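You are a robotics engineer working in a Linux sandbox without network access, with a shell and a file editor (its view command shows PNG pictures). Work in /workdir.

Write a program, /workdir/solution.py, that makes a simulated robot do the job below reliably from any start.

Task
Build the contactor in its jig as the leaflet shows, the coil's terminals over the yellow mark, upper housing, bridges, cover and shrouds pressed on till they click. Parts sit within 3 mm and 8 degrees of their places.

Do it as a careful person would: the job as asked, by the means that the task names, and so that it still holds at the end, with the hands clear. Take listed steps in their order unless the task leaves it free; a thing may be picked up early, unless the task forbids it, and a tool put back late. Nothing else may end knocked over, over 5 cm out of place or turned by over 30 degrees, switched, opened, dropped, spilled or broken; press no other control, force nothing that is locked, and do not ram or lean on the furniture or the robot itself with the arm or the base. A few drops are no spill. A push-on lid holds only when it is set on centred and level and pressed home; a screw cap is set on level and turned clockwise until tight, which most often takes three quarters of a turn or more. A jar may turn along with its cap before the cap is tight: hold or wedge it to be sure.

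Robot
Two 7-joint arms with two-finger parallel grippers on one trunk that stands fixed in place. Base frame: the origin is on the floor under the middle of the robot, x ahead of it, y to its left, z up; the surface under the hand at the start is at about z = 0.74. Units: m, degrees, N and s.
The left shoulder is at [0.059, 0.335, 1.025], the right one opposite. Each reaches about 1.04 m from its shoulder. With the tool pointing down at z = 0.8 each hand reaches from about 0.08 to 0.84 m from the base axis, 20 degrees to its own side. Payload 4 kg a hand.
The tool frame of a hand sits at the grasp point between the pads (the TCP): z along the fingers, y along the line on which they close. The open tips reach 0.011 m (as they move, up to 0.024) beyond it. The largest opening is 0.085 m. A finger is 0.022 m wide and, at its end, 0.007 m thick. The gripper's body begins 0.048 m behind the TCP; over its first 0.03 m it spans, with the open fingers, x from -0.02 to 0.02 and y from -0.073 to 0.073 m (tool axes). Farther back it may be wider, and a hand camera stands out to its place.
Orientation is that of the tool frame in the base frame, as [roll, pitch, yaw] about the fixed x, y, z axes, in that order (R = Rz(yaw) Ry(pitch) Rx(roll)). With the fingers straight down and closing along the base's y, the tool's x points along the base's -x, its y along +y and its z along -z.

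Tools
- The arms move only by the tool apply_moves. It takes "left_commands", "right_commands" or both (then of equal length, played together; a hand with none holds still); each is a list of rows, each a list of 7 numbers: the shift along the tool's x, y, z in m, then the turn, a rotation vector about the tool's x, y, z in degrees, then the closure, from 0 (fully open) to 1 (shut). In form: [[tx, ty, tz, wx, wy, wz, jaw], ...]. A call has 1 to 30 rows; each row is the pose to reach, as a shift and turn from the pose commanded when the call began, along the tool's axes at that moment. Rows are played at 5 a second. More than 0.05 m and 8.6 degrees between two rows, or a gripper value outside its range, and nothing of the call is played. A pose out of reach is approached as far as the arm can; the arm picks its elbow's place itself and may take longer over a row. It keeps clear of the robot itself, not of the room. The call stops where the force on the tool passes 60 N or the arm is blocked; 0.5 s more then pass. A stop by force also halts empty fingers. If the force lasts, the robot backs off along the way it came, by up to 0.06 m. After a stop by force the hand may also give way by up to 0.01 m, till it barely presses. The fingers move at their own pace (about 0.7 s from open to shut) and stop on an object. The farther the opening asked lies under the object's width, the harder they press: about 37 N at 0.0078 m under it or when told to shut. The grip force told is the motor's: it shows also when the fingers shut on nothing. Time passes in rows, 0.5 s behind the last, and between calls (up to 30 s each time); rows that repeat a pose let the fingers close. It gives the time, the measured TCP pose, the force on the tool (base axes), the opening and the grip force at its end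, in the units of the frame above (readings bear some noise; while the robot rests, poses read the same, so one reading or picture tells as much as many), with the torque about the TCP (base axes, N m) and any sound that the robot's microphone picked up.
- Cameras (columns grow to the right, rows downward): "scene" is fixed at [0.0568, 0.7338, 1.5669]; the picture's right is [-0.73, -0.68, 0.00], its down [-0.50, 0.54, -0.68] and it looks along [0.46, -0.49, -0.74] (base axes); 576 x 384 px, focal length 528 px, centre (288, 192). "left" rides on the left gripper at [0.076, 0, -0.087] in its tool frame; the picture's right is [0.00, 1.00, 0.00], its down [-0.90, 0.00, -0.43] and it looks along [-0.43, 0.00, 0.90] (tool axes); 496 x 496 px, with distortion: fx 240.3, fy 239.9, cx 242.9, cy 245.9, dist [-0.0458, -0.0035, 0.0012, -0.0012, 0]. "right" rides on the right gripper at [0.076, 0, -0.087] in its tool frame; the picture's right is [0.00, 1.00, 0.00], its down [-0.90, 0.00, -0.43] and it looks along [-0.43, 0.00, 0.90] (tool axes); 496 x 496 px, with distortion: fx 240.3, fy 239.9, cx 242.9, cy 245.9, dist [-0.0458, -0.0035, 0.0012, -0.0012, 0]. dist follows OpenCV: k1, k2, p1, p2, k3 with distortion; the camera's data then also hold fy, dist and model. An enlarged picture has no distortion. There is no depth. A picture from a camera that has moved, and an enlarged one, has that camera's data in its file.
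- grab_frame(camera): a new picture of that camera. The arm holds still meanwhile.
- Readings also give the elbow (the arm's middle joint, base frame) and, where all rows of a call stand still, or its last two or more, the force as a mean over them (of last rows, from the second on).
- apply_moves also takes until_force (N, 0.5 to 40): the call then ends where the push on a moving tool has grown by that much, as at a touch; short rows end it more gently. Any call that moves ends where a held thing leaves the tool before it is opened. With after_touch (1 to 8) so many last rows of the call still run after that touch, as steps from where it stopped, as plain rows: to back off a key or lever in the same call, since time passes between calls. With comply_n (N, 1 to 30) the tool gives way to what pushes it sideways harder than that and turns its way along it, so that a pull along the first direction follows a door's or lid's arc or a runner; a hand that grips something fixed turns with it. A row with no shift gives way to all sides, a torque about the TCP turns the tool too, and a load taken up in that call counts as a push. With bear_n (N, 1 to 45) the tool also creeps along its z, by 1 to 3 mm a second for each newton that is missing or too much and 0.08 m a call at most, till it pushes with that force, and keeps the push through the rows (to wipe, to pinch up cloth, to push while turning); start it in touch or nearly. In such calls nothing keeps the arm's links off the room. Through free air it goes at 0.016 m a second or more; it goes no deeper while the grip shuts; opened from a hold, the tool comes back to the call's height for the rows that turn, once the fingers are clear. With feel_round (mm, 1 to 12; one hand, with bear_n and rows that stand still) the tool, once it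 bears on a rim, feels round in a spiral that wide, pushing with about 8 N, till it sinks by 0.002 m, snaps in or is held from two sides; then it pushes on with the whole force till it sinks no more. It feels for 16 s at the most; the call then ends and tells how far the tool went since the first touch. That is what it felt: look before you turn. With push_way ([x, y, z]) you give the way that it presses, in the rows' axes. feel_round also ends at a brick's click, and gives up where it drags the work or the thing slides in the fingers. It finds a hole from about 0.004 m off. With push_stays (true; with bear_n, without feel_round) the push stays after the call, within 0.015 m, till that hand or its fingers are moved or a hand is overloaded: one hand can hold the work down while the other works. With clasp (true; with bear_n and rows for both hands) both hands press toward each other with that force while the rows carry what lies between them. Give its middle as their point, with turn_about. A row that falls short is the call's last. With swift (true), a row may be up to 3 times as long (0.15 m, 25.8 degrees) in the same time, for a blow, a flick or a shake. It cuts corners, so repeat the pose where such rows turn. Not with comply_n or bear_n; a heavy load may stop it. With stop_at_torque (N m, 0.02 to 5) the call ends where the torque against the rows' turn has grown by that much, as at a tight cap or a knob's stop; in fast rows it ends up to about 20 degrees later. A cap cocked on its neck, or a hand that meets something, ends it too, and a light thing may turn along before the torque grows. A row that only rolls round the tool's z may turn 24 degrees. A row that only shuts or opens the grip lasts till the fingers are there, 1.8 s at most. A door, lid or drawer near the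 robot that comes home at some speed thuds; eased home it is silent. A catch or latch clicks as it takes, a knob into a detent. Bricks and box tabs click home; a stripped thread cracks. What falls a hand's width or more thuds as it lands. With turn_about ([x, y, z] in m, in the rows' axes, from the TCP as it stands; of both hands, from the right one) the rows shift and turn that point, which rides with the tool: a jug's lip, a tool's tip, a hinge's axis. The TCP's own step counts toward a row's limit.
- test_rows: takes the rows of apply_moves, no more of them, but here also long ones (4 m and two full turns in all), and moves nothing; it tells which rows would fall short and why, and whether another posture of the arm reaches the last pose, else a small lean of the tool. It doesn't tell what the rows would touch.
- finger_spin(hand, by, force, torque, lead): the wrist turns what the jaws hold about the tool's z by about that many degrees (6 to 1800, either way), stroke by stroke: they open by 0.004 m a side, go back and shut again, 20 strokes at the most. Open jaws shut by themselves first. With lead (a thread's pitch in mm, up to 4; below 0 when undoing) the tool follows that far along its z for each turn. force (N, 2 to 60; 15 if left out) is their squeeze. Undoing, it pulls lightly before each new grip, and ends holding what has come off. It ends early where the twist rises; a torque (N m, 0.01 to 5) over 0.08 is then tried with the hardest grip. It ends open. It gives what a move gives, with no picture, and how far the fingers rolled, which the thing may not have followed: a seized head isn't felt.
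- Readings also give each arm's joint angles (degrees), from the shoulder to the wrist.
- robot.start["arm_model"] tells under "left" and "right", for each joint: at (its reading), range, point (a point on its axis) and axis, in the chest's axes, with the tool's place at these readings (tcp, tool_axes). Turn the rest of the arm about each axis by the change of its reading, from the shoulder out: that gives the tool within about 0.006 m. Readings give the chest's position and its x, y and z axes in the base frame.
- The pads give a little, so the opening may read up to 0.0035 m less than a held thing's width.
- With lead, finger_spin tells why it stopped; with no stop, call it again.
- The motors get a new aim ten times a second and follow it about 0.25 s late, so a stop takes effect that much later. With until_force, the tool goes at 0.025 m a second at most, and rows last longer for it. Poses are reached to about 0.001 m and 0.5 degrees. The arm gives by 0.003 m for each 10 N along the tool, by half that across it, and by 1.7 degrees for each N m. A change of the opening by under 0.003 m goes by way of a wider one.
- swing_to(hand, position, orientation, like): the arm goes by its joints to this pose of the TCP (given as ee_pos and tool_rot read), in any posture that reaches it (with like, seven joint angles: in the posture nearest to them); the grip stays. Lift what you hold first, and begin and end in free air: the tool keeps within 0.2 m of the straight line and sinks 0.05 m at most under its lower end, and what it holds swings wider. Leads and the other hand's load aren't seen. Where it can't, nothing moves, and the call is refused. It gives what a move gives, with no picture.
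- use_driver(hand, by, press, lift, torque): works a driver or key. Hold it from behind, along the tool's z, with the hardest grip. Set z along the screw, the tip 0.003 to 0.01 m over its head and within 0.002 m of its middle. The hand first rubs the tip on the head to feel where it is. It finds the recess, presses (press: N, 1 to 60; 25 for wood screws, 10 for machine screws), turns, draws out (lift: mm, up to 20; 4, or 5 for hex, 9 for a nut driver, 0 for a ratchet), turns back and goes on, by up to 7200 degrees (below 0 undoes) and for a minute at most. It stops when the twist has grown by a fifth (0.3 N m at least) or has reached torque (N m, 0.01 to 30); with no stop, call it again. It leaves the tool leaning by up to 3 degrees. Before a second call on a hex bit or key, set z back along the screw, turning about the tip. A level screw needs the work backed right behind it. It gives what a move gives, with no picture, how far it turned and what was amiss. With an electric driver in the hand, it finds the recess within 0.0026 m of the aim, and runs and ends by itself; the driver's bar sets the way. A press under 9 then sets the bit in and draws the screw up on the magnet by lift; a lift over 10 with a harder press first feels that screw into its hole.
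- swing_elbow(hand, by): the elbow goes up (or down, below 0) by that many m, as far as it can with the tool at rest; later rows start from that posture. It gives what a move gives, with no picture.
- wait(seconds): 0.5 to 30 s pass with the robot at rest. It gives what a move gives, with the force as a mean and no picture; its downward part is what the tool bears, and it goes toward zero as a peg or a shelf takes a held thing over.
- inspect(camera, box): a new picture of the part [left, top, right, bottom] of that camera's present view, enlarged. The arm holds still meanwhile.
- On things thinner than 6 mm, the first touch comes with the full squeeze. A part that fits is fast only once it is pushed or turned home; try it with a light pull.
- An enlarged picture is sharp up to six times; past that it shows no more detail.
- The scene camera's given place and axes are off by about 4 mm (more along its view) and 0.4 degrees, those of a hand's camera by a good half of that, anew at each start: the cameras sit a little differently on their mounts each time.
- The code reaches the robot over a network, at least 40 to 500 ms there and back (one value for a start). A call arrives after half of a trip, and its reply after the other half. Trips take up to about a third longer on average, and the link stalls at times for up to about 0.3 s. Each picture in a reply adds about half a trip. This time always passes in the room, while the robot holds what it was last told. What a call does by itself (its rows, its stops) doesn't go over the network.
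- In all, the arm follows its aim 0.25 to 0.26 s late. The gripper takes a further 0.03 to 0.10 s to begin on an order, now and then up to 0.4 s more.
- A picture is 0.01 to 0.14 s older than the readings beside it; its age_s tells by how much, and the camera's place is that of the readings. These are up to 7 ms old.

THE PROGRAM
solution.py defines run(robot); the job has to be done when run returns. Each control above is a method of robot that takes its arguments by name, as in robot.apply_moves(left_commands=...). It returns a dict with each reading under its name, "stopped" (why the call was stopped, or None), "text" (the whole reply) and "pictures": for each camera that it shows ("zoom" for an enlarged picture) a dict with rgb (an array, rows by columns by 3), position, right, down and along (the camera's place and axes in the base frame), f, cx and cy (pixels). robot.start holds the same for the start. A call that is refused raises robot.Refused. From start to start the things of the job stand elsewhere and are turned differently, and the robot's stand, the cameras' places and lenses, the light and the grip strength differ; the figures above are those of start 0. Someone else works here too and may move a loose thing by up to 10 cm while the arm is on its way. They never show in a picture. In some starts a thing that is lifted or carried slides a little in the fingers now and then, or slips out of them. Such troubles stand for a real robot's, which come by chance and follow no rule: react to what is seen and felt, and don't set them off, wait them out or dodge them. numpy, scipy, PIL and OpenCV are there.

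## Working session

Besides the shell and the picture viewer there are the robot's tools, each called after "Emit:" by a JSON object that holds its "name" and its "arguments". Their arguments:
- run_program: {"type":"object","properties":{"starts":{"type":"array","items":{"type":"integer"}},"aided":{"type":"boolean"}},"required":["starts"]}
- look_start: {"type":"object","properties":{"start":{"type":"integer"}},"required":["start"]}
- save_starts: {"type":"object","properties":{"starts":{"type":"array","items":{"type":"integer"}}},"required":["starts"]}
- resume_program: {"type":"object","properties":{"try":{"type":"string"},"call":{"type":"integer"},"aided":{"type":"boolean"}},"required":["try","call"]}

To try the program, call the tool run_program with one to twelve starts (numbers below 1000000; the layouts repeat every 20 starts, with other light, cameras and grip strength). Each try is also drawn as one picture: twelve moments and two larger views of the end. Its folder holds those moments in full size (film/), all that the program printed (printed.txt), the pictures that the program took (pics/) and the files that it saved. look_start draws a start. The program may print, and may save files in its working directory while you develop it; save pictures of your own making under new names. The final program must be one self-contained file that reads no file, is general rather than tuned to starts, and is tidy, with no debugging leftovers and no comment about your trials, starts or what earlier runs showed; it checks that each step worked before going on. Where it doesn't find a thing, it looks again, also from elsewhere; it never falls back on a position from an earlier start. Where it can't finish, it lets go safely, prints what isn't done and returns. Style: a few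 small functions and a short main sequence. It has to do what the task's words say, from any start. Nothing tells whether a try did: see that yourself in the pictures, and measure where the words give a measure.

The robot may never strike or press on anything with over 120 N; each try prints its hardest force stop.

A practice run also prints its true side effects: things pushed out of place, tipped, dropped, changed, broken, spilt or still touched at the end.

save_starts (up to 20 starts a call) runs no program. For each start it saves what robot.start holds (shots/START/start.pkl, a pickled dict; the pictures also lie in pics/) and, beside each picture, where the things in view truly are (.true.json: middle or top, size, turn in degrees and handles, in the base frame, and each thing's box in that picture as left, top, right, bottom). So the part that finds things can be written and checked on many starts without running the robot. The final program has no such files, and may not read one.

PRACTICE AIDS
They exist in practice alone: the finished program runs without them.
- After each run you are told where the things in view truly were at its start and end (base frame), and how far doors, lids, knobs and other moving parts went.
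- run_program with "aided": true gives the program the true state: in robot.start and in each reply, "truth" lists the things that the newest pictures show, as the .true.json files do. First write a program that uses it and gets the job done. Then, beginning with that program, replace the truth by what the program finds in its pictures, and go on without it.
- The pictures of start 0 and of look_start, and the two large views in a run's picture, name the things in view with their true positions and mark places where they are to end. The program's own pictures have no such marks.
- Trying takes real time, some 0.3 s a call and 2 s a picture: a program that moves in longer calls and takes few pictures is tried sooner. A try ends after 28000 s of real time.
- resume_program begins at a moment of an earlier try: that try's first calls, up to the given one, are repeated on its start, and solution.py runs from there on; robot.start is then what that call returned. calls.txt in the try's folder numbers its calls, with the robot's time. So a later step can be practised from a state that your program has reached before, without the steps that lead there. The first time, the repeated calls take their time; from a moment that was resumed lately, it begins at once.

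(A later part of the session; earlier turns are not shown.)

```bash
cd /workdir; ls; cat mk.sh; wc -l src/*.py; cat src/g_job.py
```

```text
all.txt
callof.py
dev
lst.py
mk.sh
notes.txt
pics
runs
runs_bad
shots
solution.py
src
src_v1
src_v2
src_v3
src_v4
start0
#!/bin/bash
# mk.sh [final]
cd /workdir
if [ "$1" = final ]; then cat src/[a-g]_*.py | grep -v '^ *note(\|^ *LOG\[' > solution.py; else cat src/[a-g]_*.py dev/main.py > solution.py; fi
python -c "import solution"
  127 src/a_geom.py
  180 src/b_shapes.py
  288 src/c_vision.py
  249 src/d_hand.py
  176 src/e_bench.py
  133 src/f_plan.py
  318 src/g_job.py
 1471 total
# ------------------------------------------------------------------ handling

NUDGES = (0, 0), (0, 1), (0, -1), (1, 0), (-1, 0), (2, 0), (-2, 0)


def screens_of(things):
    return [(thing.shape.boxes, thing.pose) for thing in things]


def between_pads(held, grasp):
    """A part's pose in the tool's axes, once the pads have turned it square and pushed it to their middle."""
    pinched = held @ grasp.centre
    square = twist([0, 0, 0, *turning(pinched[:3, 1], np.eye(3)[1])]) @ pinched
    return put(square, pinched[:3, 3] * [1, 0, 1]) @ inv(grasp.centre)


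def aside(view, a, b):
    """How far apart two things' middles are across a view."""
    return norm(np.cross(a.middle - b.middle, unit(a.middle - view.camera[:3, 3])))


def let_go(hand, gap=RELEASE):
    """Open the fingers a little and draw them back."""
    hand.set_opening(hand.width + gap)
    hand.load = NOTHING
    hand.slide(hand.pose @ frame(z=-40))


def holding(move):
    return len(move.hand.load) > 0 and move.hand.width > move.grasp.width - 4


def pick(bench, part, move):
    """Take a part and lift it."""
    hand, at = bench.use(move.hand), move.start @ move.hold
    bench.tried.append(move.start @ move.grasp.centre)
    top = carry(inv(move.hold), part.shape.corners)[:, 2].min()
    hand.opening = min(FULL, move.grasp.width + GAP)
    hand.travel(at @ frame(z=top - tip_reach(hand.opening) - 14), bench.things())
    view = hand.picture_of(part.middle, part.shape.radius + 8)
    screens = [(finger_boxes(hand.width), hand.pose), *screens_of(bench.things(but=part))]
    seen = Thing(part.name, *refine([view], part.shape, move.start, screens=screens))
    note("last look", seen.score, aside(view, seen, part))
    if seen.score < 0.35 or aside(view, seen, part) > 2:
        part.score = 0
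        raise Trouble("the %s is no longer where it was" % part.name)
    if not hand.slide(at, 6, until_force=6)["stopped"]:
        hand.settle(at, 0.6)
    move.held = between_pads(inv(hand.pose) @ move.start, move.grasp)
    if norm(between(at, hand.pose)[:3]) < 3:
        hand.set_opening(0)
    note("picked", hand.width, move.grasp.width, hand.force, between(at, hand.pose))
    if abs(hand.width - move.grasp.width) > 3.5:
        let_go(hand, GAP * (hand.width < move.grasp.width + GAP - 2))
        bench.misses.append(Thing(part.name, part.pose))
        raise Trouble("the fingers missed the %s" % part.name)
    move.strips = strips(move)
    bench.loose.remove(part)
    bench.move, hand.load = move, carry(move.held, lattice(part.shape.bounds, 8))
    if hand.slide(shifted(hand.pose, 24 * UP), 12)["stopped"]:
        raise Trouble("the %s was not lifted" % part.name)


def strips(move):
    """Strips of a picture of the held part, 20 mm long, that cross its edges the way that it could slide."""
    hand, part = move.hand, Thing(move.grasp.name, move.hand.pose @ move.held)
    view = hand.picture_of(part.middle, part.shape.radius + 12)
    LOG[-1].update(held=move.held.tolist(), name=part.name, grip=move.grasp.width)
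    points = carry(part.pose, part.shape.edges[abs(part.shape.along @ move.held[1, :3]) > 0.6])
    points = points[~view.screened(points, [(finger_boxes(move.grasp.width), hand.pose), *screens_of([part])])]
    points = carry(inv(view.camera), points)
    lines = view.pixels(points[:, None] + np.outer(np.linspace(-10, 10, 101), [0, 1, 0]))
    slope = norm(cv2.Sobel(view.blurred(0.25 * view.f / points[:, 2].mean()), -1, 0, 1), axis=2)
    return cv2.remap(slope / (slope + 0.04), np.float32(lines), None, cv2.INTER_LINEAR)


def check_grip(move):
    """Make sure that the part still lies in the fingers as it did when they shut."""
    if not holding(move):
        raise Trouble("the %s has slipped out" % move.grasp.name)
    match = cv2.matchTemplate(strips(move), move.strips[:, 40:61], cv2.TM_CCOEFF_NORMED)[0]
    note("in hand", move.hand.width, (match.argmax() - 40) / 5, match.max(), match[36:45].max())
    if match[35:46].max() < max(0.15, match.max() - 0.05):
        raise Trouble("the %s has slid in the fingers" % move.grasp.name)


def set_down(bench, move):
    """Set the held part down at the move's goal."""
    hand = move.hand
    hand.travel(shifted(move.goal, 20 * UP) @ inv(move.held), bench.things())
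    hand.slide(shifted(hand.pose, -32 * UP), 2, until_force=3)
    note("set down", between(move.goal, hand.pose @ move.held), hand.force)
    bench.loose.append(Thing(move.grasp.name, hand.pose @ move.held, 1))
    bench.loose[-1].tipped = bench.loose[-1].tilt > 10
    let_go(hand, GAP)


def lower(move, height, force, nudge=(0, 0)):
    """Lower the held part toward a height over its seat till it meets a force; gives the height that it is at."""
    hand = move.hand
    hand.slide(shifted(move.goal, height * UP) @ inv(move.held) @ frame(*nudge), 3, until_force=force)
    return (hand.pose @ move.held - move.goal)[2, 3]


def insert(bench, move, depth, clicks):
    """Feel the held part into its seat and, if it clicks, press it home; gives whether it surely has latched."""
    hand, slack = move.hand, 1.2 if move.grasp.name == "contact" else 1.7
    hand.travel(shifted(move.goal, (depth + 12) * UP) @ inv(move.held), bench.things())
    for nudge in NUDGES:
        check_grip(move)
        hand.settle(shifted(move.goal, (depth + 2) * UP) @ inv(move.held) @ frame(*nudge), 0.3)
        snaps = hand.heard.count("snap")
        height = lower(move, -4, 5, nudge)
        note("down", nudge, between(move.goal, hand.pose @ move.held), hand.force)
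        for force in (12, 22, 34):
            if clicks and hand.heard.count("snap") == snaps and height < 3:
                height = lower(move, -force, force, nudge)
                note("press", force, between(move.goal, hand.pose @ move.held), hand.force)
        if height < 7 and hand.heard.count("snap") > snaps if clicks else height < slack:
            let_go(hand)
            return clicks and height < 3
        hand.slide(shifted(hand.pose, (depth + 6 - height) * UP), 10)
    raise Trouble("the %s does not go in" % move.grasp.name)


def press(bench, part, force=20):
    """Press on a part's top with both fingertips, a little away from the jig's axis where the cover would be in the way."""
    hand = bench.nearest_hand(part.middle)
    hand.opening = np.ptp(part.shape.bounds[1]) - 7
    outward = -0.15 * between(part.pose, bench.built[0].pose)[0]
    top = part.pose @ frame(outward, 0, part.shape.bounds[2, 1] + tip_reach(hand.opening) + 12)
    above = min((top @ frame(yaw=yaw, roll=180) for yaw in (0, 180)), key=hand.strain)
    hand.travel(above, bench.things())
    hand.settle(above)
    hand.slide(above @ frame(z=36), 2, until_force=force)
    note("pressed", part, force, between(above, hand.pose))
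    hand.slide(above, 10)


def clear_spot(bench, hand, part):
    """A spot on a mat with room for the part, handy for the hand and near to the jig and the part."""
    spots = np.vstack([carry(mat.pose, lattice((-75, 75, -90, 95, 8, 8), 15)) for mat in bench.mats])
    room = -np.max([thing.depth_of(spots) for thing in bench.things(but=part) if thing.name != "mat"], axis=0)
    far = np.maximum(norm(spots - hand.shoulder, axis=1), 620)
    far += (norm(spots - bench.built[0].middle, axis=1) + norm(spots - part.middle, axis=1)) / 4
    return spots[np.argmin(far / 5 - np.minimum(room, 70 + part.shape.radius))]


def rests(bench, hand, part):
    """Ways to set a part down, upright or on the way there and handy for the next grasp, as (cost, pose)."""
    shape, spot, goals = part.shape, clear_spot(bench, hand, part), []
    for (moves, up, useful), yaw in product(ladder(part.name), range(0, 360, 20)):
        settled = lying(shape, up, yaw, spot)
        cost = 150 * moves + min(effort(hand, settled, grasp, 56) for grasp in useful)
        for tipped in landings(shape, up, part.pose[2, :3]) if cost < np.inf else ():
            pose = settled @ twist([0, 0, 0, *turning(tipped, up)])
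            goals.append((cost + angle(up, tipped) / 2, shifted(pose, UP * (spot[2] - carry(pose, shape.corners)[:, 2].min()))))
    return goals


def recover(bench):
    """After a mishap, set down what a hand still holds, or note where it lost the part."""
    move = bench.move
    if move is None or not len(move.hand.load):
        return
    hand, part = move.hand, Thing(move.grasp.name, move.hand.pose @ move.held)
    if holding(move):
        hand.slide(shifted(hand.pose, 24 * UP), 12)
        move.goal = min(rests(bench, hand, part), key=lambda goal: goal[0] + effort(hand, goal[1], move.grasp, 56))[1]
        return set_down(bench, move)
    note("lost", part, hand.width)
    let_go(hand, move.grasp.width)
    back = (move.start - part.pose)[:2, 3]
    spot = part.pose[:2, 3] + unit(back) * min(norm(back), 50)  # the hand stops some way past where the part fell
    bench.loose.append(Thing(part.name, put(part.pose, [*spot, TABLE])))


# ------------------------------------------------------------------ the job

# The leaflet's steps: the part, what it sits on and where, how far it slides in, and whether it clicks.
STEPS = [("core", "base", frame(z=5.2), 45, False),
         ("bobbin", "core", frame(z=9.9), 21, False),
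         ("spring", "bobbin", frame(z=29.9), 3, False),
         ("armature", "bobbin", frame(z=23.9), 18, False),
         ("housing", "base", frame(z=46), 46, True),
         *(("contact", "housing", frame(35 * side, y, 30.4, 90 + 90 * side), 6, False)
           for y in (-17, 17, 0) for side in (1, -1)),
         *(("bridge", "armature", frame(0, y, 45.3), 8, True) for y in (0, -17, 17)),
         ("cover", "housing", frame(z=37.2), 15, True),
         *(("shroud", "housing", frame(35.3 * side, 0, 30.4), 12, True) for side in (1, -1))]


def seat_on(bench, name, place):
    """A place on a built part, by where the last look at the jig shows that part."""
    host = next(thing for thing in bench.built if thing.name == name)
    if name != "base":
        seen = judged(bench.last_look, name, host.pose, CLOSE[2:], screens_of(bench.built), confined(UP))
        note("host", name, seen.score, between(host.pose, seen.pose))
        if norm(between(host.pose, seen.pose)) < 4:
            host.pose = seen.pose
    return host.pose @ place


def centred(bench, seat):
    """A seat drawn toward the jig's axis, for a part that must pass both its loose host and the housings."""
    return shifted(seat, 0.4 * (bench.built[0].pose - seat)[:3, 3] * [1, 1, 0])


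def sits(part, seat):
    """Whether a part is within 2.5 mm and 7 degrees of a seat."""
    turn = min(norm(between(goal, part.pose)[3:]) for goal in alike(part.name, seat))
    return norm(part.middle - Thing(part.name, seat).middle) < 2.5 and (part.tilt if part.shape.turns > 2 else turn) < 7


def check_seat(bench, hand, name, seat, clicked):
    """Look whether the part sits in its place; if not, it counts as loose again."""
    part = Thing(name, seat, 1)
    bench.built.append(part)
    bench.last_look = bench.look_at(hand, carry(bench.built[0].pose, [UP * (part.middle[2] - TABLE - 5)])[0], 56)
    seen, level = (judged(bench.last_look, name, seat, CLOSE, screens_of(bench.built[:-1]), stiffness)
                   for stiffness in (FREE, confined(UP)))
    LOG[-1].update(seat=seat.tolist(), name=name)
    note("placed", seen.score, between(seat, seen.pose))
    if not clicked and not any(fit.score > max(0.33, seen.score - 0.03) and sits(fit, seat) for fit in (seen, level)):
        bench.loose.append(bench.built.pop())
        raise Trouble("the %s does not sit in its place" % name)


def open_catches(bench):
    """How many of the fitted parts that click have not been heard to, or have been heard to pop open again."""
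    heard = "".join(hand.heard for hand in bench.hands)
    return sum(clicks for *_, clicks in STEPS[:len(bench.built[1:])]) - heard.count("snap") + heard.count("pop")


def relatch(bench):
    """While a catch is open, press on those parts that click and can be reached, the newest first."""
    covered = any(part.name == "cover" for part in bench.built)
    for force, part in product((15, 30), bench.built[::-1]):
        if open_catches(bench) > 0 and part.name in (("cover", "shroud") if covered else ("housing", "bridge")):
            press(bench, part, force)


def fit(bench, name, seat, depth, clicks):
    """Fetch a part and fit it, or else set it down so that the next grasp can; gives whether it is fitted."""
    part = bench.locate(name)
    hand = bench.nearest_hand(part.middle)
    if sits(part, seat):
        if clicks:
            press(bench, part)
        bench.loose.remove(part)
        check_seat(bench, hand, name, seat, clicks)
        return True
    direct = plan(bench, hand, part, [(0, goal) for goal in alike(name, seat)], 40)
    move = direct or plan(bench, hand, part, rests(bench, hand, part), 42)
    note("plan", bool(direct), move and (move.hand.side, move.cost, move.grasp.width, carry(move.hold, [UP * tip_reach(move.grasp.width)]), angle(move.hold[:3, 2], -UP), angle(move.goal[:3, 2], UP)))
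    part.failures += 1
    if move is None:
        raise Trouble("there is no room to grasp the %s" % name)
    pick(bench, part, move)
    if direct:
        check_seat(bench, hand, name, seat, insert(bench, move, depth, clicks))
    else:
        set_down(bench, move)
    return bool(direct)


def install(bench, name, host, place, depth, clicks):
    """Do one of the STEPS, trying again after a mishap."""
    seat = seat_on(bench, host, place)
    if name in ("bobbin", "armature"):
        seat = centred(bench, seat)
    bench.tried = []
    for _ in range(14):
        try:
            recover(bench)
            if fit(bench, name, seat, depth, clicks):
                return
        except Trouble as trouble:
            print("Trying again:", trouble)
    raise Trouble("the %s could not be fitted" % name)


def prepare(bench):
    tiles, wide = bench.survey()
    bench.find_furniture(tiles, wide)
    for hand in bench.hands[::-1]:
        bench.calibrate(bench.use(hand), tiles)
    bench.refit_mats(tiles)
    bench.take_stock(tiles)
    note(bench.built, [between(MOUNT, h.mount) for h in bench.hands], [(p.name, p.score) for p in bench.loose])


def attempt(action, bench):
    try:
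        action(bench)
    except (Trouble, bench.robot.Refused) as trouble:
        print("Stopped:", trouble)


def build(bench):
    prepare(bench)
    for step in STEPS:
        note("==", len(bench.built) - 1, step[0], CLOCK[0])
        install(bench, *step)
        relatch(bench)


def clear_away(bench):
    for hand in bench.hands:
        hand.park(bench.things())


def run(robot):
    bench = Bench(robot)
    for action in build, recover, clear_away:
        attempt(action, bench)
    left = [step[0] for step in STEPS[max(len(bench.built) - 1, 0):]]
    print("Not fitted: " + ", ".join(left) if left else "The contactor is built.")
```

```bash
cd /workdir; cat src/d_hand.py; cat dev/main.py; cat /tmp/ov.py
```

```text
# ------------------------------------------------------------------ hands

MOUNT = frame(76, 0, -86.5, yaw=90, roll=-25.49)
FULL = 85.0
NOTHING = np.zeros((0, 3))
EASY_JOINTS = [0, 5, 0, 100, 0, 75, 0]
# An arm with its elbow up: shoulder to wrist, the wrist's bend (below 0 backward), its last joint, and all its roll.
Posture = namedtuple("Posture", "stretch bend turn roll")


def tip_reach(opening):
    """How far the fingertips reach beyond the TCP."""
    return np.sqrt(57.15 ** 2 - (opening / 2 - 5.2) ** 2) - 32.8


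def finger_boxes(opening):
    """The fingertips, and with room to spare the rest of the fingers, in the tool's axes."""
    y, z = opening / 2, tip_reach(opening)
    return np.reshape(both((-11, 11, y, y + 7, z - 7, z)) + both((-11, 11, y, y + 14, z - 38, z - 8))
                      + both((-21, 21, 0, min(y + 36, 76), -45, z - 38)), (-1, 3, 2))


def finger_points(opening):
    return np.vstack([lattice(box, step) for box, step in zip(finger_boxes(opening), [(2.4, 3.5, 7)] * 2 + [(5.5, 7, 6)] * 2)])


def hand_points(opening):
    """Points that outline a hand, in the tool's axes."""
    body = [(-24, 24, -77, 77, -90, -43), (-66, 50, -48, 48, -210, -76), (50, 107, -22, 22, -125, -75),
            (30, 88, -50, 50, -170, -118)]
    return np.vstack([finger_points(opening), *(lattice(box, 14) for box in finger_boxes(opening)[4:]),
                      *(lattice(box, 24) for box in body)])


def clearance(points, things, enough=20):
    """The least distance of each set of points from the table and the things, as far as it is under enough."""
    flat = points.reshape(-1, 3)
    room = np.minimum(flat[:, 2] - TABLE, enough)
    for thing in things:
        corners = carry(thing.pose, thing.shape.corners)
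        near = np.flatnonzero(flat[:, 2] < corners[:, 2].max() + enough)
        near = near[((flat[near] > corners.min(0) - enough) & (flat[near] < corners.max(0) + enough)).all(1)]
        room[near] = np.minimum(room[near], -thing.hull_depth_of(flat[near]))
    return room.reshape(points.shape[:-1]).min(-1)


def state_of(pose):
    """A tool pose as position, heading and lean."""
    lean = turning(-UP, pose[:3, 2])
    return np.r_[pose[:3, 3], bearing((twist([0, 0, 0, *-lean]) @ pose)[:3, 0]), lean]


class Hand:
    """One arm with its gripper and camera."""

    def __init__(self, robot, side):
        self.robot, self.side = robot, side
        self.sign = 1 if side == "left" else -1
        self.shoulder = np.array([60, 335 * self.sign, 1025])
        self.rest = put(tool(self.sign * 30), (330, self.sign * 540, 1050))
        self.mount, self.lens = MOUNT, robot.start["pictures"][side]
        pixels = self.lens["rgb"].reshape(-1, 3)
        self.white = np.median(pixels[pixels[:, 1] >= np.percentile(pixels[:, 1], 60)], axis=0)
        self.opening = FULL
        self.load, self.heard = NOTHING, ""
        self.read(robot.start)

    def read(self, reply):
        roll, pitch, yaw = reply[self.side + "_tool_rot"]
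        self.pose = frame(*np.multiply(reply[self.side + "_ee_pos"], 1000), yaw, pitch, roll)
        self.width = reply[self.side + "_gripper_width"] * 1000
        self.force = np.array(reply[self.side + "_ft_force"])
        self.joints = reply[self.side + "_joint angles"]
        self.roll = -self.sign * (self.joints[4] + self.joints[6])
        self.heard += reply.get("heard") or ""
        return reply

    def wrist(self, pose):
        return pose[:3, 3] - 309.5 * pose[:3, 2] - self.shoulder

    def across(self, pose):
        """The level axis about which a lean of the tool bends the wrist further."""
        return unit(np.cross(UP, self.wrist(pose)))

    def posture(self, pose):
        stretch, across = norm(self.wrist(pose)), self.across(pose)
        drop = np.degrees(np.arccos(np.clip((stretch ** 2 + 314.3 ** 2 - 420.8 ** 2) / (628.6 * stretch), -1, 1)))
        forearm = twist([0, 0, 0, *across * drop])[:3, :3] @ unit(self.wrist(pose))
        swivel = pose[:3, 2] @ np.c_[np.cross(across, forearm), across]
        way = 1 if abs(bearing(swivel)) < 100 else -1
        turn = bearing(way * forearm @ pose[:3, :3])
        return Posture(stretch, way * angle(forearm, pose[:3, 2]), turn, turn - bearing(way * swivel))

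    def strain(self, pose):
        """A cost for poses near the arm's limits; infinite beyond them."""
        stretch, bend, turn, roll = self.posture(pose)
        if not (255 < stretch < 726 and 18 < abs(bend) < 110 and abs(turn) < 160):
            return np.inf
        return max(0, stretch - 700) / 4 + max(0, abs(turn) - 110, abs(roll) - 110) / 3 + max(0, 35 - bend) / 2

    def play(self, poses, step=45, **options):
        """Go through the poses in rows of at most a step, with the present opening."""
        while True:
            path = [pose for a, b in zip([self.pose, *poses], poses) for pose in stepped(a, b, step)]
            rows = [[*(between(self.pose, pose) / [1000, 1000, 1000, 1, 1, 1]).tolist(), 1 - self.opening / FULL]
                    for pose in path[:30]]
            reply = self.read(self.robot.apply_moves(**{self.side + "_commands": rows}, **options))
            poses = path[30:]
            if reply["stopped"] or not poses:
                return reply

    def slide(self, goal, step=30, **options):
        """Go straight to a pose near by."""
        return self.play([goal], step, **options)

    def settle(self, goal, within=0.4):
        """Correct the pose in damped steps, since the joints stick and overshoot."""
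        for _ in range(8):
            way = between(self.pose, goal)
            if norm((goal - self.pose)[:2, 3]) < within and norm(way[:3]) < 1.5 and norm(way[3:]) < 0.6:
                break
            self.slide(self.pose @ twist(way * (0.9 if norm(way[:3]) > 2.5 else 0.45)))

    def set_opening(self, opening):
        self.opening = float(np.clip(opening, 0, FULL))
        return self.play([self.pose])

    def ends(self, goal):
        """The states (position, heading, lean) now and at a goal, turning the way that the wrist allows."""
        def overrun(ends):
            rolls = [self.posture(self.pose_of(state)).roll for state in np.linspace(*ends, 40)]
            return round(abs(np.unwrap([self.roll, *rolls], period=360)[-1] - rolls[-1]))

        ends = np.array([state_of(self.pose), state_of(goal)])
        ends[1, 3] = ends[0, 3] + wrap(ends[1, 3] - ends[0, 3])
        return min((ends + np.outer([0, turn], np.eye(7)[3]) for turn in (0, 360, -360)), key=overrun)

    def within_reach(self, pose):
        """The pose, drawn in or out till the arm reaches it."""
        wrist = self.wrist(pose)
        level = np.sqrt(max(np.clip(norm(wrist), 255, 728) ** 2 - wrist[2] ** 2, 1))
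        return shifted(pose, np.r_[unit(wrist[:2]) * level - wrist[:2], 0])

    def pose_of(self, state):
        return self.within_reach(put(tool(state[3], state[4:]), state[:3]))

    def eased(self, state, bend, points, room, things):
        """A state leant till the wrist has so much bend, and raised till the hand's points have so much room."""
        while self.posture(self.pose_of(state)).bend < bend:
            state[4:] += 2 * self.across(self.pose_of(state))
        while clearance(carry(self.pose_of(state), points), things) < room:
            state[2] += 8
            if state[2] > 1150:
                raise Trouble("no free way for the %s hand" % self.side)
        return state

    def route(self, goal, things):
        """Poses that lead to the goal over the things in the way; with a load, as low as is safe."""
        def divided(a, b):
            count = max(norm((b - a)[:3]) / pace, (abs(b - a)[3] + norm((b - a)[4:])) / 7, 0.1)
            return np.linspace(a, b, int(np.ceil(count)) + 1)

        points = np.vstack([hand_points(max(self.opening, self.width)), self.load])
        pace = 25 if len(self.load) else 35
        ends, bends = self.ends(goal), [self.posture(pose).bend for pose in (self.pose, goal)]
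        states = divided(*ends)
        if len(self.load):
            states[:, 2] = ends[:, 2].min()
        for state in states[1:-1]:
            far = norm((ends - state) * [1, 1, 0, 2, 2, 2, 2], axis=1)
            state[:] = self.eased(state, min(35, *(bends + far / 8)), points, min(17, *far), things)
        states[[0, -1], 2] = ends[:, 2]
        states[:, 2] = maximum_filter1d(states[:, 2], 3)
        corners = [ends[0], *states, ends[1]]
        return [self.pose_of(state) for a, b in zip(corners, corners[1:]) if norm(b - a) > 0.5
                for state in divided(a, b)[1:]]

    def head_for(self, goal, things):
        """Follow a route; gives how far the goal is still off."""
        stopped = self.play(self.route(goal, things) + [goal])["stopped"]
        if stopped:
            raise Trouble("the %s hand was stopped (%s)" % (self.side, stopped))
        return norm(between(self.pose, goal))

    def untangle(self, things):
        """Rise, and swing by the joints to the place of rest, into an easy posture."""
        high = shifted(self.pose, UP * (self.rest - self.pose)[2, 3])
        self.play([self.within_reach(high)])
        self.head_for(put(self.rest, (high + self.rest)[:3, 3] / 2), things)
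        note("untangle", self.side, np.array(self.joints), self.pose[:3, 3])
        if self.pose[2, 3] > self.rest[2, 3] - 80:
            with suppress(self.robot.Refused):
                self.read(self.robot.swing_to(hand=self.side, position=(self.rest[:3, 3] / 1000).tolist(),
                                              orientation=[180, 0, self.sign * 30], like=EASY_JOINTS))
        note("untangled", self.side, np.array(self.joints), self.pose[:3, 3])

    def travel(self, goal, things, within=8):
        """Go to a pose, mending a wrist that is bent backward, an elbow that has strayed or an arm that is stuck."""
        if self.joints[5] < 0 and not len(self.load):
            self.untangle(things)
        self.head_for(goal, things)
        roomy = not len(self.load) and clearance(carry(self.pose, hand_points(FULL)), things, 40) > 35
        if roomy and abs(self.joints[2]) > 35:
            self.read(self.robot.swing_elbow(hand=self.side, by=0.3))
            note("swung", between(self.pose, goal), self.joints[2])
        if norm(between(self.pose, goal)) > 8 and self.head_for(goal, things) > within:
            self.untangle(things)
            if self.head_for(goal, things) > within:
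                raise Trouble("the %s hand did not get there" % self.side)

    def park(self, things):
        if norm(between(self.pose, self.rest)) > 20:
            self.travel(self.rest, things, 100)

    def picture(self, box):
        """An enlarged picture of a box of the camera's view."""
        box = [int(np.clip(edge, 0, 496)) for edge in box]
        reply = self.robot.inspect(camera=self.side, box=box)
        self.heard += reply.get("heard") or ""
        return View(self, reply["pictures"]["zoom"])

    def picture_of(self, point, radius):
        """An enlarged picture of a ball around a point."""
        x, y, z = carry(inv(self.pose @ self.mount), [point])[0]
        spread = 1 + self.lens["dist"][0] * (x * x + y * y) / z ** 2
        u, v = self.lens["cx"] + self.lens["f"] * spread * x / z, self.lens["cy"] + self.lens["f"] * spread * y / z
        half = max(42, self.lens["f"] * radius * norm([x, y, z]) / z ** 2)
        return self.picture([u - half, v - half, u + half, v + half])

    def view_from(self, pose, point, radius, things):
        """Go to a pose, or as near as the arm gets, and picture a ball around a point."""
        self.travel(pose, things, 100)
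        return self.picture_of(point, radius)

    def vantage(self, point, spots, things, leans=(0, 12, 24), headings=range(0, 360, 20)):
        """The handiest tool poses, all turned alike, that have the point at the given spots of the tool frame."""
        outward = unit(np.cross(point - self.shoulder, UP))
        options = []
        for heading, lean in product(headings, {*leans, *np.negative(leans)}):
            turned = tool(heading, outward * lean)
            poses = [put(turned, point - turned[:3, :3] @ spot) for spot in spots]
            swing = abs(self.posture(poses[0]).roll - self.roll)
            options.append((max(map(self.strain, poses)) + abs(lean) + swing / 15, poses))
        for cost, poses in sorted(options, key=lambda option: option[0]):
            if cost < np.inf and all(clearance(carry(pose, hand_points(FULL)), things) > 15 for pose in poses):
                return poses
        return []




import json,time,os
np.set_printoptions(precision=1,suppress=True,linewidth=200)
LOG=[];CLOCK=[0];TRUTH=[None];_vi=View.__init__
def _v(s,hand,pic):
    _vi(s,hand,pic);LOG.append(dict(side=hand.side,tool=hand.pose.tolist(),mount=hand.mount.tolist(),width=hand.width,white=hand.white.tolist(),truth=TRUTH[0],things=[(t.name,t.pose.tolist(),float(t.score),k) for k,L in enumerate((B[0].leaflet and [B[0].leaflet]+B[0].mats or [],B[0].built,B[0].loose)) for t in L]))
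View.__init__=_v
Thing.__repr__=lambda t:f"<{t.name} {t.score:.2f} ({t.middle[0]:.1f} {t.middle[1]:.1f} {t.middle[2]:.1f}) yaw {bearing(t.pose[:3,0]):.1f} tilt {t.tilt:.1f}>"
def _f(x):
    if isinstance(x,(float,np.floating)): return f'{x:.2f}'
    if isinstance(x,(tuple,list)): return '('+' '.join(map(_f,x))+')'
    return str(x).replace('\n',' ')
NOTES=None
def note(*a): _pr(f'#{len(LOG)}',*map(_f,a),flush=True,file=NOTES)
_pr=print;B=[None]
def print(*a): _pr(*a,file=NOTES,flush=True);_pr(f'step {len(B[0].built)-1} #{len(LOG)}',*a)
_rd=Hand.read;_bi=Bench.__init__;_run=run
def _read(s,r):
    CLOCK[0]=r.get('clock')
    if r.get('heard') or (r.get('stopped') and 'as was asked' not in r['stopped']): note('!',CLOCK[0],r.get('heard'),(r.get('stopped') or '')[:90])
    return _rd(s,r)
Hand.read=_read
def _init(s,r): B[0]=s;_bi(s,r)
Bench.__init__=_init
def run(robot):
    global NOTES
    NOTES=open('notes.txt','w');_in=robot.inspect;t0=time.time()
    def ins(**k):
        r=_in(**k);TRUTH[0]=r.get('truth')
        if r.get('heard'): note('! inspect',r['heard'])
        return r
    robot.inspect=ins
    try: _run(robot)
    finally:
        note('real',time.time()-t0,'cpu',time.process_time(),'MB',__import__('resource').getrusage(0).ru_maxrss//1000);json.dump(dict(log=LOG),open('log.json','w'))
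_tv=Hand.travel
def _travel(s,goal,*a):
    try: _tv(s,goal,*a)
    except Trouble:
        note('FELL SHORT',between(s.pose,goal),np.array(s.joints),s.posture(goal),goal[:3,3],LAST[0]);raise
Hand.travel=_travel
LAST=[None];_pl=Hand.play
def _play(s,poses,*a,**o):
    r=_pl(s,poses,*a,**o);LAST[0]=r['text'][:400];return r
Hand.play=_play
STEPS=STEPS[:5]+STEPS[11:12]+STEPS[-3:]
_lower=lower
def lower(move,height,force,nudge=(0,0)):
    hand=move.hand
    if move.grasp.name not in('housing','bridge','cover','shroud') or force>5: return _lower(move,height,force,nudge)
    h=_lower(move,4,3,nudge)
    if h>5: return h
    snaps=hand.heard.count('snap');rec=[];z=h;f0=hand.force[2];last=None
    extra=move.grasp.name=='shroud' and len(B[0].built)==9
    while z>-14:
        z-=0.5
        g=shifted(move.goal,z*UP)@inv(move.held)@frame(*nudge)
        n=len(hand.heard);hand.play([g,g,g]);h=(hand.pose@move.held-move.goal)[2,3]
        rec.append(f'{z:.1f}:{h:.1f}:{hand.force[2]-f0:.1f}'+hand.heard[n:])
        if hand.force[2]-f0>(32 if extra else 22) or 'pop' in hand.heard[n:] or (hand.heard.count('snap')>snaps and not extra): break
    note('curve',move.grasp.name,' '.join(rec))
    hand.slide(shifted(move.goal,h*UP)@inv(move.held)@frame(*nudge))
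    return h
def build(bench):
    prepare(bench)
    for step in STEPS:
        note("==", len(bench.built) - 1, step[0], CLOCK[0])
        install(bench, *step)
    cover,s1,s2=bench.built[-3:]
    def state(): 
        r=bench.robot.inspect(camera='right',box=[0,0,496,496])
        T=r['truth'];T=T['things'] if isinstance(T,dict) else T
        note('open',open_catches(bench),[(t['name'][-7:],np.array(t['centre'])*1000,t.get('tilt')) for t in T if t['name'].split()[-1] in('housing','cover','shroud')])
    for rnd in range(2):
        for force in (15,25):
            if open_catches(bench)==0: press(bench,s1,force)
        state()
        for up in (1,2,3,4.5):
            if open_catches(bench)==0: break
            hand=bench.nearest_hand(cover.middle);hand.opening=67
            at=min((cover.pose@frame(0,0,9+tip_reach(56))@frame(yaw=y,roll=180) for y in (0,180)),key=hand.strain)
            hand.travel(at@frame(z=-30),bench.things());hand.slide(at,6,until_force=6);hand.settle(at);hand.set_opening(0)
            at=hand.pose;hand.play([at@frame(z=-up)]*3);note('  lifted',up,hand.width,between(at,hand.pose),hand.force);state()
            hand.slide(at@frame(z=8),1,until_force=12);note('  back',between(at,hand.pose),hand.force)
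            let_go(hand,GAP);state()
```

```bash
cd /workdir; cat src/a_geom.py src/b_shapes.py
```

```text
"""Build the contactor CK-25 in its jig, in the leaflet's order.

Every part is a model made of boxes, whose edges and colours are matched to the hand cameras' pictures.
Lengths are in mm and angles in degrees; a pose is a 4x4 matrix, in the base frame unless it says otherwise.
"""
from collections import namedtuple
from contextlib import suppress
from functools import cache, cached_property, lru_cache
from itertools import product

import cv2
import numpy as np
from numpy.linalg import inv, norm
from scipy.linalg import block_diag
from scipy.ndimage import maximum_filter1d
from scipy.spatial import ConvexHull
from scipy.spatial.transform import Rotation

TABLE = 740.0
UP = np.array([0.0, 0.0, 1.0])


class Trouble(Exception):
    """A step that could not be done."""


# ------------------------------------------------------------------ geometry

def frame(x=0, y=0, z=0, yaw=0, pitch=0, roll=0):
    pose = np.eye(4)
    pose[:3, :3] = Rotation.from_euler("xyz", [roll, pitch, yaw], degrees=True).as_matrix()
    pose[:3, 3] = x, y, z
    return pose


def twist(v):
    """The pose with the shift v[:3] and the rotation vector v[3:]."""
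    pose = np.eye(4)
    pose[:3, :3] = cv2.Rodrigues(np.radians(np.array(v[3:], float)))[0]
    pose[:3, 3] = v[:3]
    return pose


def between(a, b):
    """Shift and rotation vector that lead from pose a to pose b, in a's axes."""
    step = inv(a) @ b
    return np.r_[step[:3, 3], Rotation.from_matrix(step[:3, :3]).as_rotvec(degrees=True)]


def stepped(a, b, step):
    """Poses that lead straight from a to b, in shifts of at most a step and small turns."""
    way = between(a, b)
    count = int(max(norm(way[:3]) / step, norm(way[3:]) / 8)) + 1
    return [a @ twist(way * k / count) for k in range(1, count + 1)]


def carry(pose, points):
    return np.asarray(points, float) @ np.swapaxes(pose[..., :3, :3], -1, -2) + pose[..., None, :3, 3]


def put(pose, position):
    return np.vstack([np.c_[pose[:3, :3], position], pose[3]])


def shifted(pose, shift):
    return put(pose, pose[:3, 3] + shift)


def unit(v):
    return v / (norm(v, axis=-1, keepdims=True) + 1e-12)


def angle(a, b):
    return np.degrees(np.arccos(np.clip(unit(a) @ unit(b), -1, 1)))


def turning(a, b):
    """Rotation vector of the least turn that takes direction a to direction b."""
    return unit(np.cross(a, b)) * angle(a, b)


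def raised(up):
    """The least turn that makes a direction point up."""
    return twist([0, 0, 0, *turning(up + 1e-6, UP)])


def wrap(degrees):
    return (degrees + 180) % 360 - 180


def bearing(v):
    return np.degrees(np.arctan2(v[1], v[0]))


def tool(heading, lean=(0, 0, 0)):
    """A tool that points down with its camera toward the heading, then leant by a rotation vector."""
    return twist([0, 0, 0, *lean]) @ frame(yaw=heading, roll=180)


def lattice(box, step):
    """Points that fill a box (x0, x1, y0, y1, z0, z1), its corners included."""
    box = np.reshape(box, (3, 2))
    axes = [np.linspace(*span, int(count) + 1) for span, count in zip(box, np.ceil(np.ptp(box, axis=1) / step))]
    return np.stack(np.meshgrid(*axes, indexing="ij"), -1).reshape(-1, 3)


def sphere(step):
    """Directions spread evenly, about step degrees apart, from straight up to straight down."""
    z = np.linspace(1, -1, int(41253 / step ** 2))
    around = 2.39996 * np.arange(len(z))
    return np.c_[np.sqrt(1 - z * z) * np.cos(around), np.sqrt(1 - z * z) * np.sin(around), z]


def depth_in(points, boxes):
    """How deep each point lies in the boxes; below zero, how far it is outside."""
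    x, y, z = (np.ptp(spans, axis=1)[:, None] / 2 - abs(along - spans.mean(1)[:, None])
               for spans, along in zip(boxes.swapaxes(0, 1), np.transpose(points)))
    return np.minimum(np.minimum(x, y), z).max(0)


def hidden(points, eye, boxes):
    """Whether a box lies between each point and the eye."""
    ray = unit(eye - points)[:, None, :, None] + 1e-9
    t = (boxes + [0.05, -0.05] - points[:, None, :, None]) / ray
    return (np.maximum(t.min(3).max(2), 0) < t.max(3).min(2)).any(1)


# ------------------------------------------------------------------ models

SIGHTS = sphere(14)
COLOURS = {  # hue, saturation and brightness, each from and to, as against the table
    "black": (-180, 180, 0, 0.45, -9, -0.6), "grey": (-180, 180, 0, 0.45, -9, -0.3),
    "steel": (-180, 180, 0, 0.4, -9, 9), "white": (-180, 180, 0, 0.3, -0.7, 9),
    "blue": (-150, -95, 0.3, 9, -9, 9), "red": (-25, 22, 0.45, 9, -9, 9), "yellow": (60, 100, 0.5, 9, -9, 9),
    "copper": (20, 66, 0.25, 9, -9, 9), "brass": (50, 100, 0.25, 9, -9, 9)}


def both(box):
    """A box and its mirror images in x and y."""
    x0, x1, y0, y1, z0, z1 = box
    return sorted({(*x, *y, z0, z1) for x in ((x0, x1), (-x1, -x0)) for y in ((y0, y1), (-y1, -y0))})


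def poles(box):
    """A box at each of the three poles."""
    x0, x1, y0, y1, z0, z1 = box
    return [(x0, x1, y0 + y, y1 + y, z0, z1) for y in (-17, 0, 17)]


def spaced(low, high, step):
    return np.linspace(low, high, 2 * max(1, round((high - low) / step)) + 1)[1::2]


def box_edges(box, step):
    """Points along a box's edges, each with the edge's direction."""
    for axis in np.flatnonzero(box[:, 1] > box[:, 0]):
        spans = [np.unique(span) for span in box]
        spans[axis] = spaced(*box[axis], step)
        yield from ((*point, *np.eye(3)[axis]) for point in product(*spans))


def ring_edges(x, y, z, radius, step):
    for a in spaced(0, 2 * np.pi, min(0.6, step / radius)):
        yield x + radius * np.cos(a), y + radius * np.sin(a), z, -np.sin(a), np.cos(a), 0


def box_faces(box, step):
    """Points just outside a box's faces, each with the axis that its face looks along."""
    for axis, side in product(range(3), range(2)):
        spans = [spaced(*span, step) for span in box]
        spans[axis] = [box[axis, side] + 0.2 * side - 0.1]
        if np.delete(np.ptp(box, axis=1), axis).all():
            yield from product(*spans, [axis])


def painted(groups):
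    return [(list(COLOURS).index(colour), np.reshape(box, (3, 2)).astype(float))
            for colour, boxes in groups.items() for box in boxes]


class Shape:
    """Solid boxes and flat marks by colour, and level rings (x, y, z, radius). Its foot is at z = 0.

    It looks the same so many turns round; the hull is what a hand must keep clear of.
    """

    def __init__(self, solids, marks=None, rings=(), step=1.5, turns=2, hull=None):
        solids, marks = painted(solids), painted(marks or {})
        self.turns = turns
        self.boxes = np.array([box for _, box in solids] or [np.zeros((3, 2))])
        self.hull = self.boxes if hull is None else np.reshape(hull, (-1, 3, 2)).astype(float)
        self.corners = np.vstack([lattice(box, 1e4) for box in self.hull])
        self.bounds = np.c_[self.corners.min(0), self.corners.max(0)]
        self.middle = self.bounds.mean(1)
        self.radius = norm(self.corners - self.middle, axis=1).max()
        self.mass_centre = np.average(self.hull.mean(2), 0, np.ptp(self.hull, axis=2).prod(1) + 1e-9)
        edges = np.array([edge for _, box in solids + marks for edge in box_edges(box, step)])
        a, b = (np.roll(edges[:, 3:], k, 1) * 0.05 for k in (1, 2))
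        filled = sum(depth_in(edges[:, :3] + d, self.boxes) > 0 for d in (a + b, a - b, b - a, -a - b))
        edges = np.array([*edges[np.isin(filled, (0, 1, 3))], *(e for r in rings for e in ring_edges(*r, step))])
        self.edges, self.along = edges[:, :3], edges[:, 3:]
        faces = np.array([(*point, colour) for colour, box in solids + marks for point in box_faces(box, 2 * step)])
        for colour, box in marks:
            faces[depth_in(faces[:, :3], box[None]) > -0.35, 4] = colour
        self.faces, (self.facing, self.paint) = faces[:, :3], faces[:, 3:].T.astype(int)

    def height(self, ups):
        """How high the centre of mass is when the shape stands on a floor with these directions up."""
        return -(unit(ups) @ (self.corners - self.mass_centre).T).min(-1)

    @cached_property
    def ups(self):
        """The directions that point up when the shape lies at rest; a ring has no upside down."""
        ups = np.unique(0.0 - ConvexHull(self.corners).equations[:, :3].round(4), axis=0)
        steady = self.height(ups[:, None] + 0.05 * sphere(50)).min(1) > self.height(ups) - 0.01
        return ups[steady & ((ups[:, 2] > -1) | (self.turns <= 2))]

    @cached_property
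    def samples(self):
        """For each of the SIGHTS, some edge points and some face points of each colour that show from there."""
        def some(weights, count):
            return np.searchsorted(np.cumsum(weights), spaced(0, weights.sum(), weights.sum() / count))

        edges, faces = [], []
        for sight in SIGHTS:
            eye = self.middle + sight * (200 + 2 * self.radius)
            edges.append(some(~hidden(self.edges, eye, self.boxes) & (abs(self.along @ sight) < 0.9), 67))
            shown = ~hidden(self.faces, eye, self.boxes) * (sight[self.facing] ** 2 + 0.001)
            faces.append(some(shown / np.sqrt(np.bincount(self.paint, shown) + 1)[self.paint], 29))
        return np.array(edges), np.array(faces)


STAND = {"steel": [(-79, 79, -54.4, 54.4, -10, 0)],
         "white": both((-44.1, 44.1, 28.5, 37.7, 0, 5.9)) + both((44.5, 53.5, -28.2, 28.2, 0, 5.9))}
LOWER = {"black": [(-43.9, 43.9, -27.8, 27.8, 0, 4)] + both((27, 43.9, -27.8, 27.8, 0, 45.6))
         + both((27, 39.6, -24, 24, 45.6, 49.3)) + both((-27, 27, 8.8, 11, 0, 8.8))
         + both((-27, 27, 24.5, 27.8, 0, 13.6))}
SHAPES = {
    "leaflet": Shape({"white": [(-210, 210, 0, 308, -3, 0)]},
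                     {"white": [(x, x + 100, y, y + 89, 0.1, 0.1) for x in (-200, -100, 0, 100) for y in (10, 99, 188)],
                      "black": [(123, 178, 22, 78, 0.1, 0.1), (25, 75, 25, 75, 0.1, 0.1)]},
                     step=9, turns=1, hull=[(-210, 210, 0, 308, -130, 0)]),
    "mat": Shape({"blue": [(-120, 120, -140, 140, 0, 8)]}, {"white": [(-60, 60, -136, -125, 8.1, 8.1)]}, step=6, turns=1),
    "base": Shape({**STAND, **LOWER}, {"yellow": [(-42.1, 42.1, -52.1, -42.1, 0.1, 0.1),
                                                  (-20.2, 20.2, -27.8, -24.5, 13.7, 13.7)]}, step=2.5, turns=1),
    "core": Shape({"grey": [(-25.8, 25.8, -6.7, 6.7, 0, 9.1), (-6.7, 6.7, -6.7, 6.7, 9, 29.5)]
                   + both((19.2, 25.8, -6.7, 6.7, 9, 29.5))},
                  {"steel": [(-5.5, 5.5, -5.5, 5.5, 29.7, 29.7)] + both((20.6, 24.4, -5.5, 5.5, 29.7, 29.7))
                   + both((6.9, 19, -5.7, 5.7, 9.2, 9.2))}),
    "bobbin": Shape({"blue": [(-17.9, 17.9, -21, 21, 0, 3)] + both((7.7, 17.9, -7.7, 7.7, 26.8, 29.8))
                     + both((-17.9, 17.9, 7.7, 21, 26.8, 29.8)) + both((13.6, 16.9, -3.8, 3.8, 29.8, 31.9))
                     + both((-3.8, 3.8, 13.6, 16.9, 29.8, 31.9)),
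                     "copper": [(-17.2, 17.2, -16.9, 16.9, 3, 26.8)],
                     "yellow": [(-13.2, 13.2, -23.1, -16.9, 19.6, 28.4)]}, turns=1),
    "spring": Shape({}, {"steel": both((8, 8.4, 8, 8.4, 11.4, 11.4))},
                    [(0, 0, z, radius) for z in (0.8, 11.2) for radius in (10.9, 12.4)], turns=12,
                    hull=[(-12.4, 12.4, -5, 5, 0, 12), (-5, 5, -12.4, 12.4, 0, 12), (-9, 9, -9, 9, 0, 12)]),
    "armature": Shape({"grey": [(-25.6, 25.6, -6.5, 6.5, 18, 26.6), (-6.5, 6.5, -6.5, 6.5, 0.3, 18.1)]
                       + both((19.6, 25.6, -6.5, 6.5, 0.3, 18.1)),
                       "red": [(-8, 8, -22.4, 22.4, 26.6, 31.6)] + poles((-4.5, 4.5, -4.8, 4.8, 31.6, 45.3))
                       + poles((-1.6, 1.6, -1.6, 1.6, 45.3, 52.3))}),
    "housing": Shape({"grey": both((5.8, 44, -24.3, 24.3, 0, 30.6)) + both((-44, 44, 24.3, 28, 0, 30.6))
                      + both((7.3, 44, 7, 10, 30.6, 35.8)) + both((-29.5, 29.5, 24.3, 28, 30.6, 37.2))
                      + both((-22.4, 22.4, 23.8, 25.4, 37.2, 41.2)) + both((41.4, 44, 24.3, 28, 30.6, 35.9))
                      + both((8.1, 11.3, -24.3, 24.3, 30.6, 33.4)) + both((42.7, 44, -24.3, 24.3, 30.6, 33.4))},
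                     {"steel": both((-31.2, 31.2, 28.1, 28.1, 6, 22.3))}, step=2.5),
    "contact": Shape({"brass": [(-6.8, 6.8, -5.9, 5.9, 0, 14.4)], "copper": [(6.8, 23.2, -4.3, 4.3, 0, 2.4)]},
                     {"black": [(-6.9, -6.9, -3.9, 3.9, 3.7, 10.6)]},
                     [(0, 0, 14.6, 2.6), (19.2, 0, 3.9, 3.1)], step=1, turns=1),
    "bridge": Shape({"white": both((2.6, 6, -2.6, 2.6, 0, 13.2)) + both((-6, 6, 2.6, 6, 0, 13.2)),
                     "copper": both((6, 19.5, -4.3, 4.3, 1.4, 3.6))}, step=1),
    "cover": Shape({"black": [(-26.3, 26.3, -27.8, 27.8, 0, 21.8)]},
                   {"red": [(-5.1, 5.1, -8.1, 8.1, 21.9, 21.9)],
                    "black": poles((18.2, 22, -5, 5, 21.9, 21.9)) + poles((-22, -18.2, -5, 5, 21.9, 21.9))}),
    "shroud": Shape({"white": [(-8, 8, -27.9, 27.9, 18.4, 22.7)] + both((-5, 5, 25, 27.3, 0, 18.4))},
                    rings=[(0, y, 22.8, 3.3) for y in (-17, 0, 17)]),
}


class Thing:
    """A shape at a pose."""

    def __init__(self, name, pose, score=0, tipped=False):
        self.name, self.shape, self.pose, self.score = name, SHAPES[name], pose, score
        self.tipped, self.failures = tipped, 0

    @property
    def middle(self):
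        return carry(self.pose, [self.shape.middle])[0]

    @property
    def column(self):
        """Points above and below the middle, whose height is unsure from afar."""
        return self.middle + np.outer([-18, -9, 0, 9, 18], UP)

    @property
    def tilt(self):
        return angle(self.pose[:3, 2], UP)

    def depth_of(self, points):
        """How deep points lie in the box round the thing."""
        return depth_in(carry(inv(self.pose), points), self.shape.bounds[None])

    def hull_depth_of(self, points):
        return depth_in(carry(inv(self.pose), points), self.shape.hull)
```

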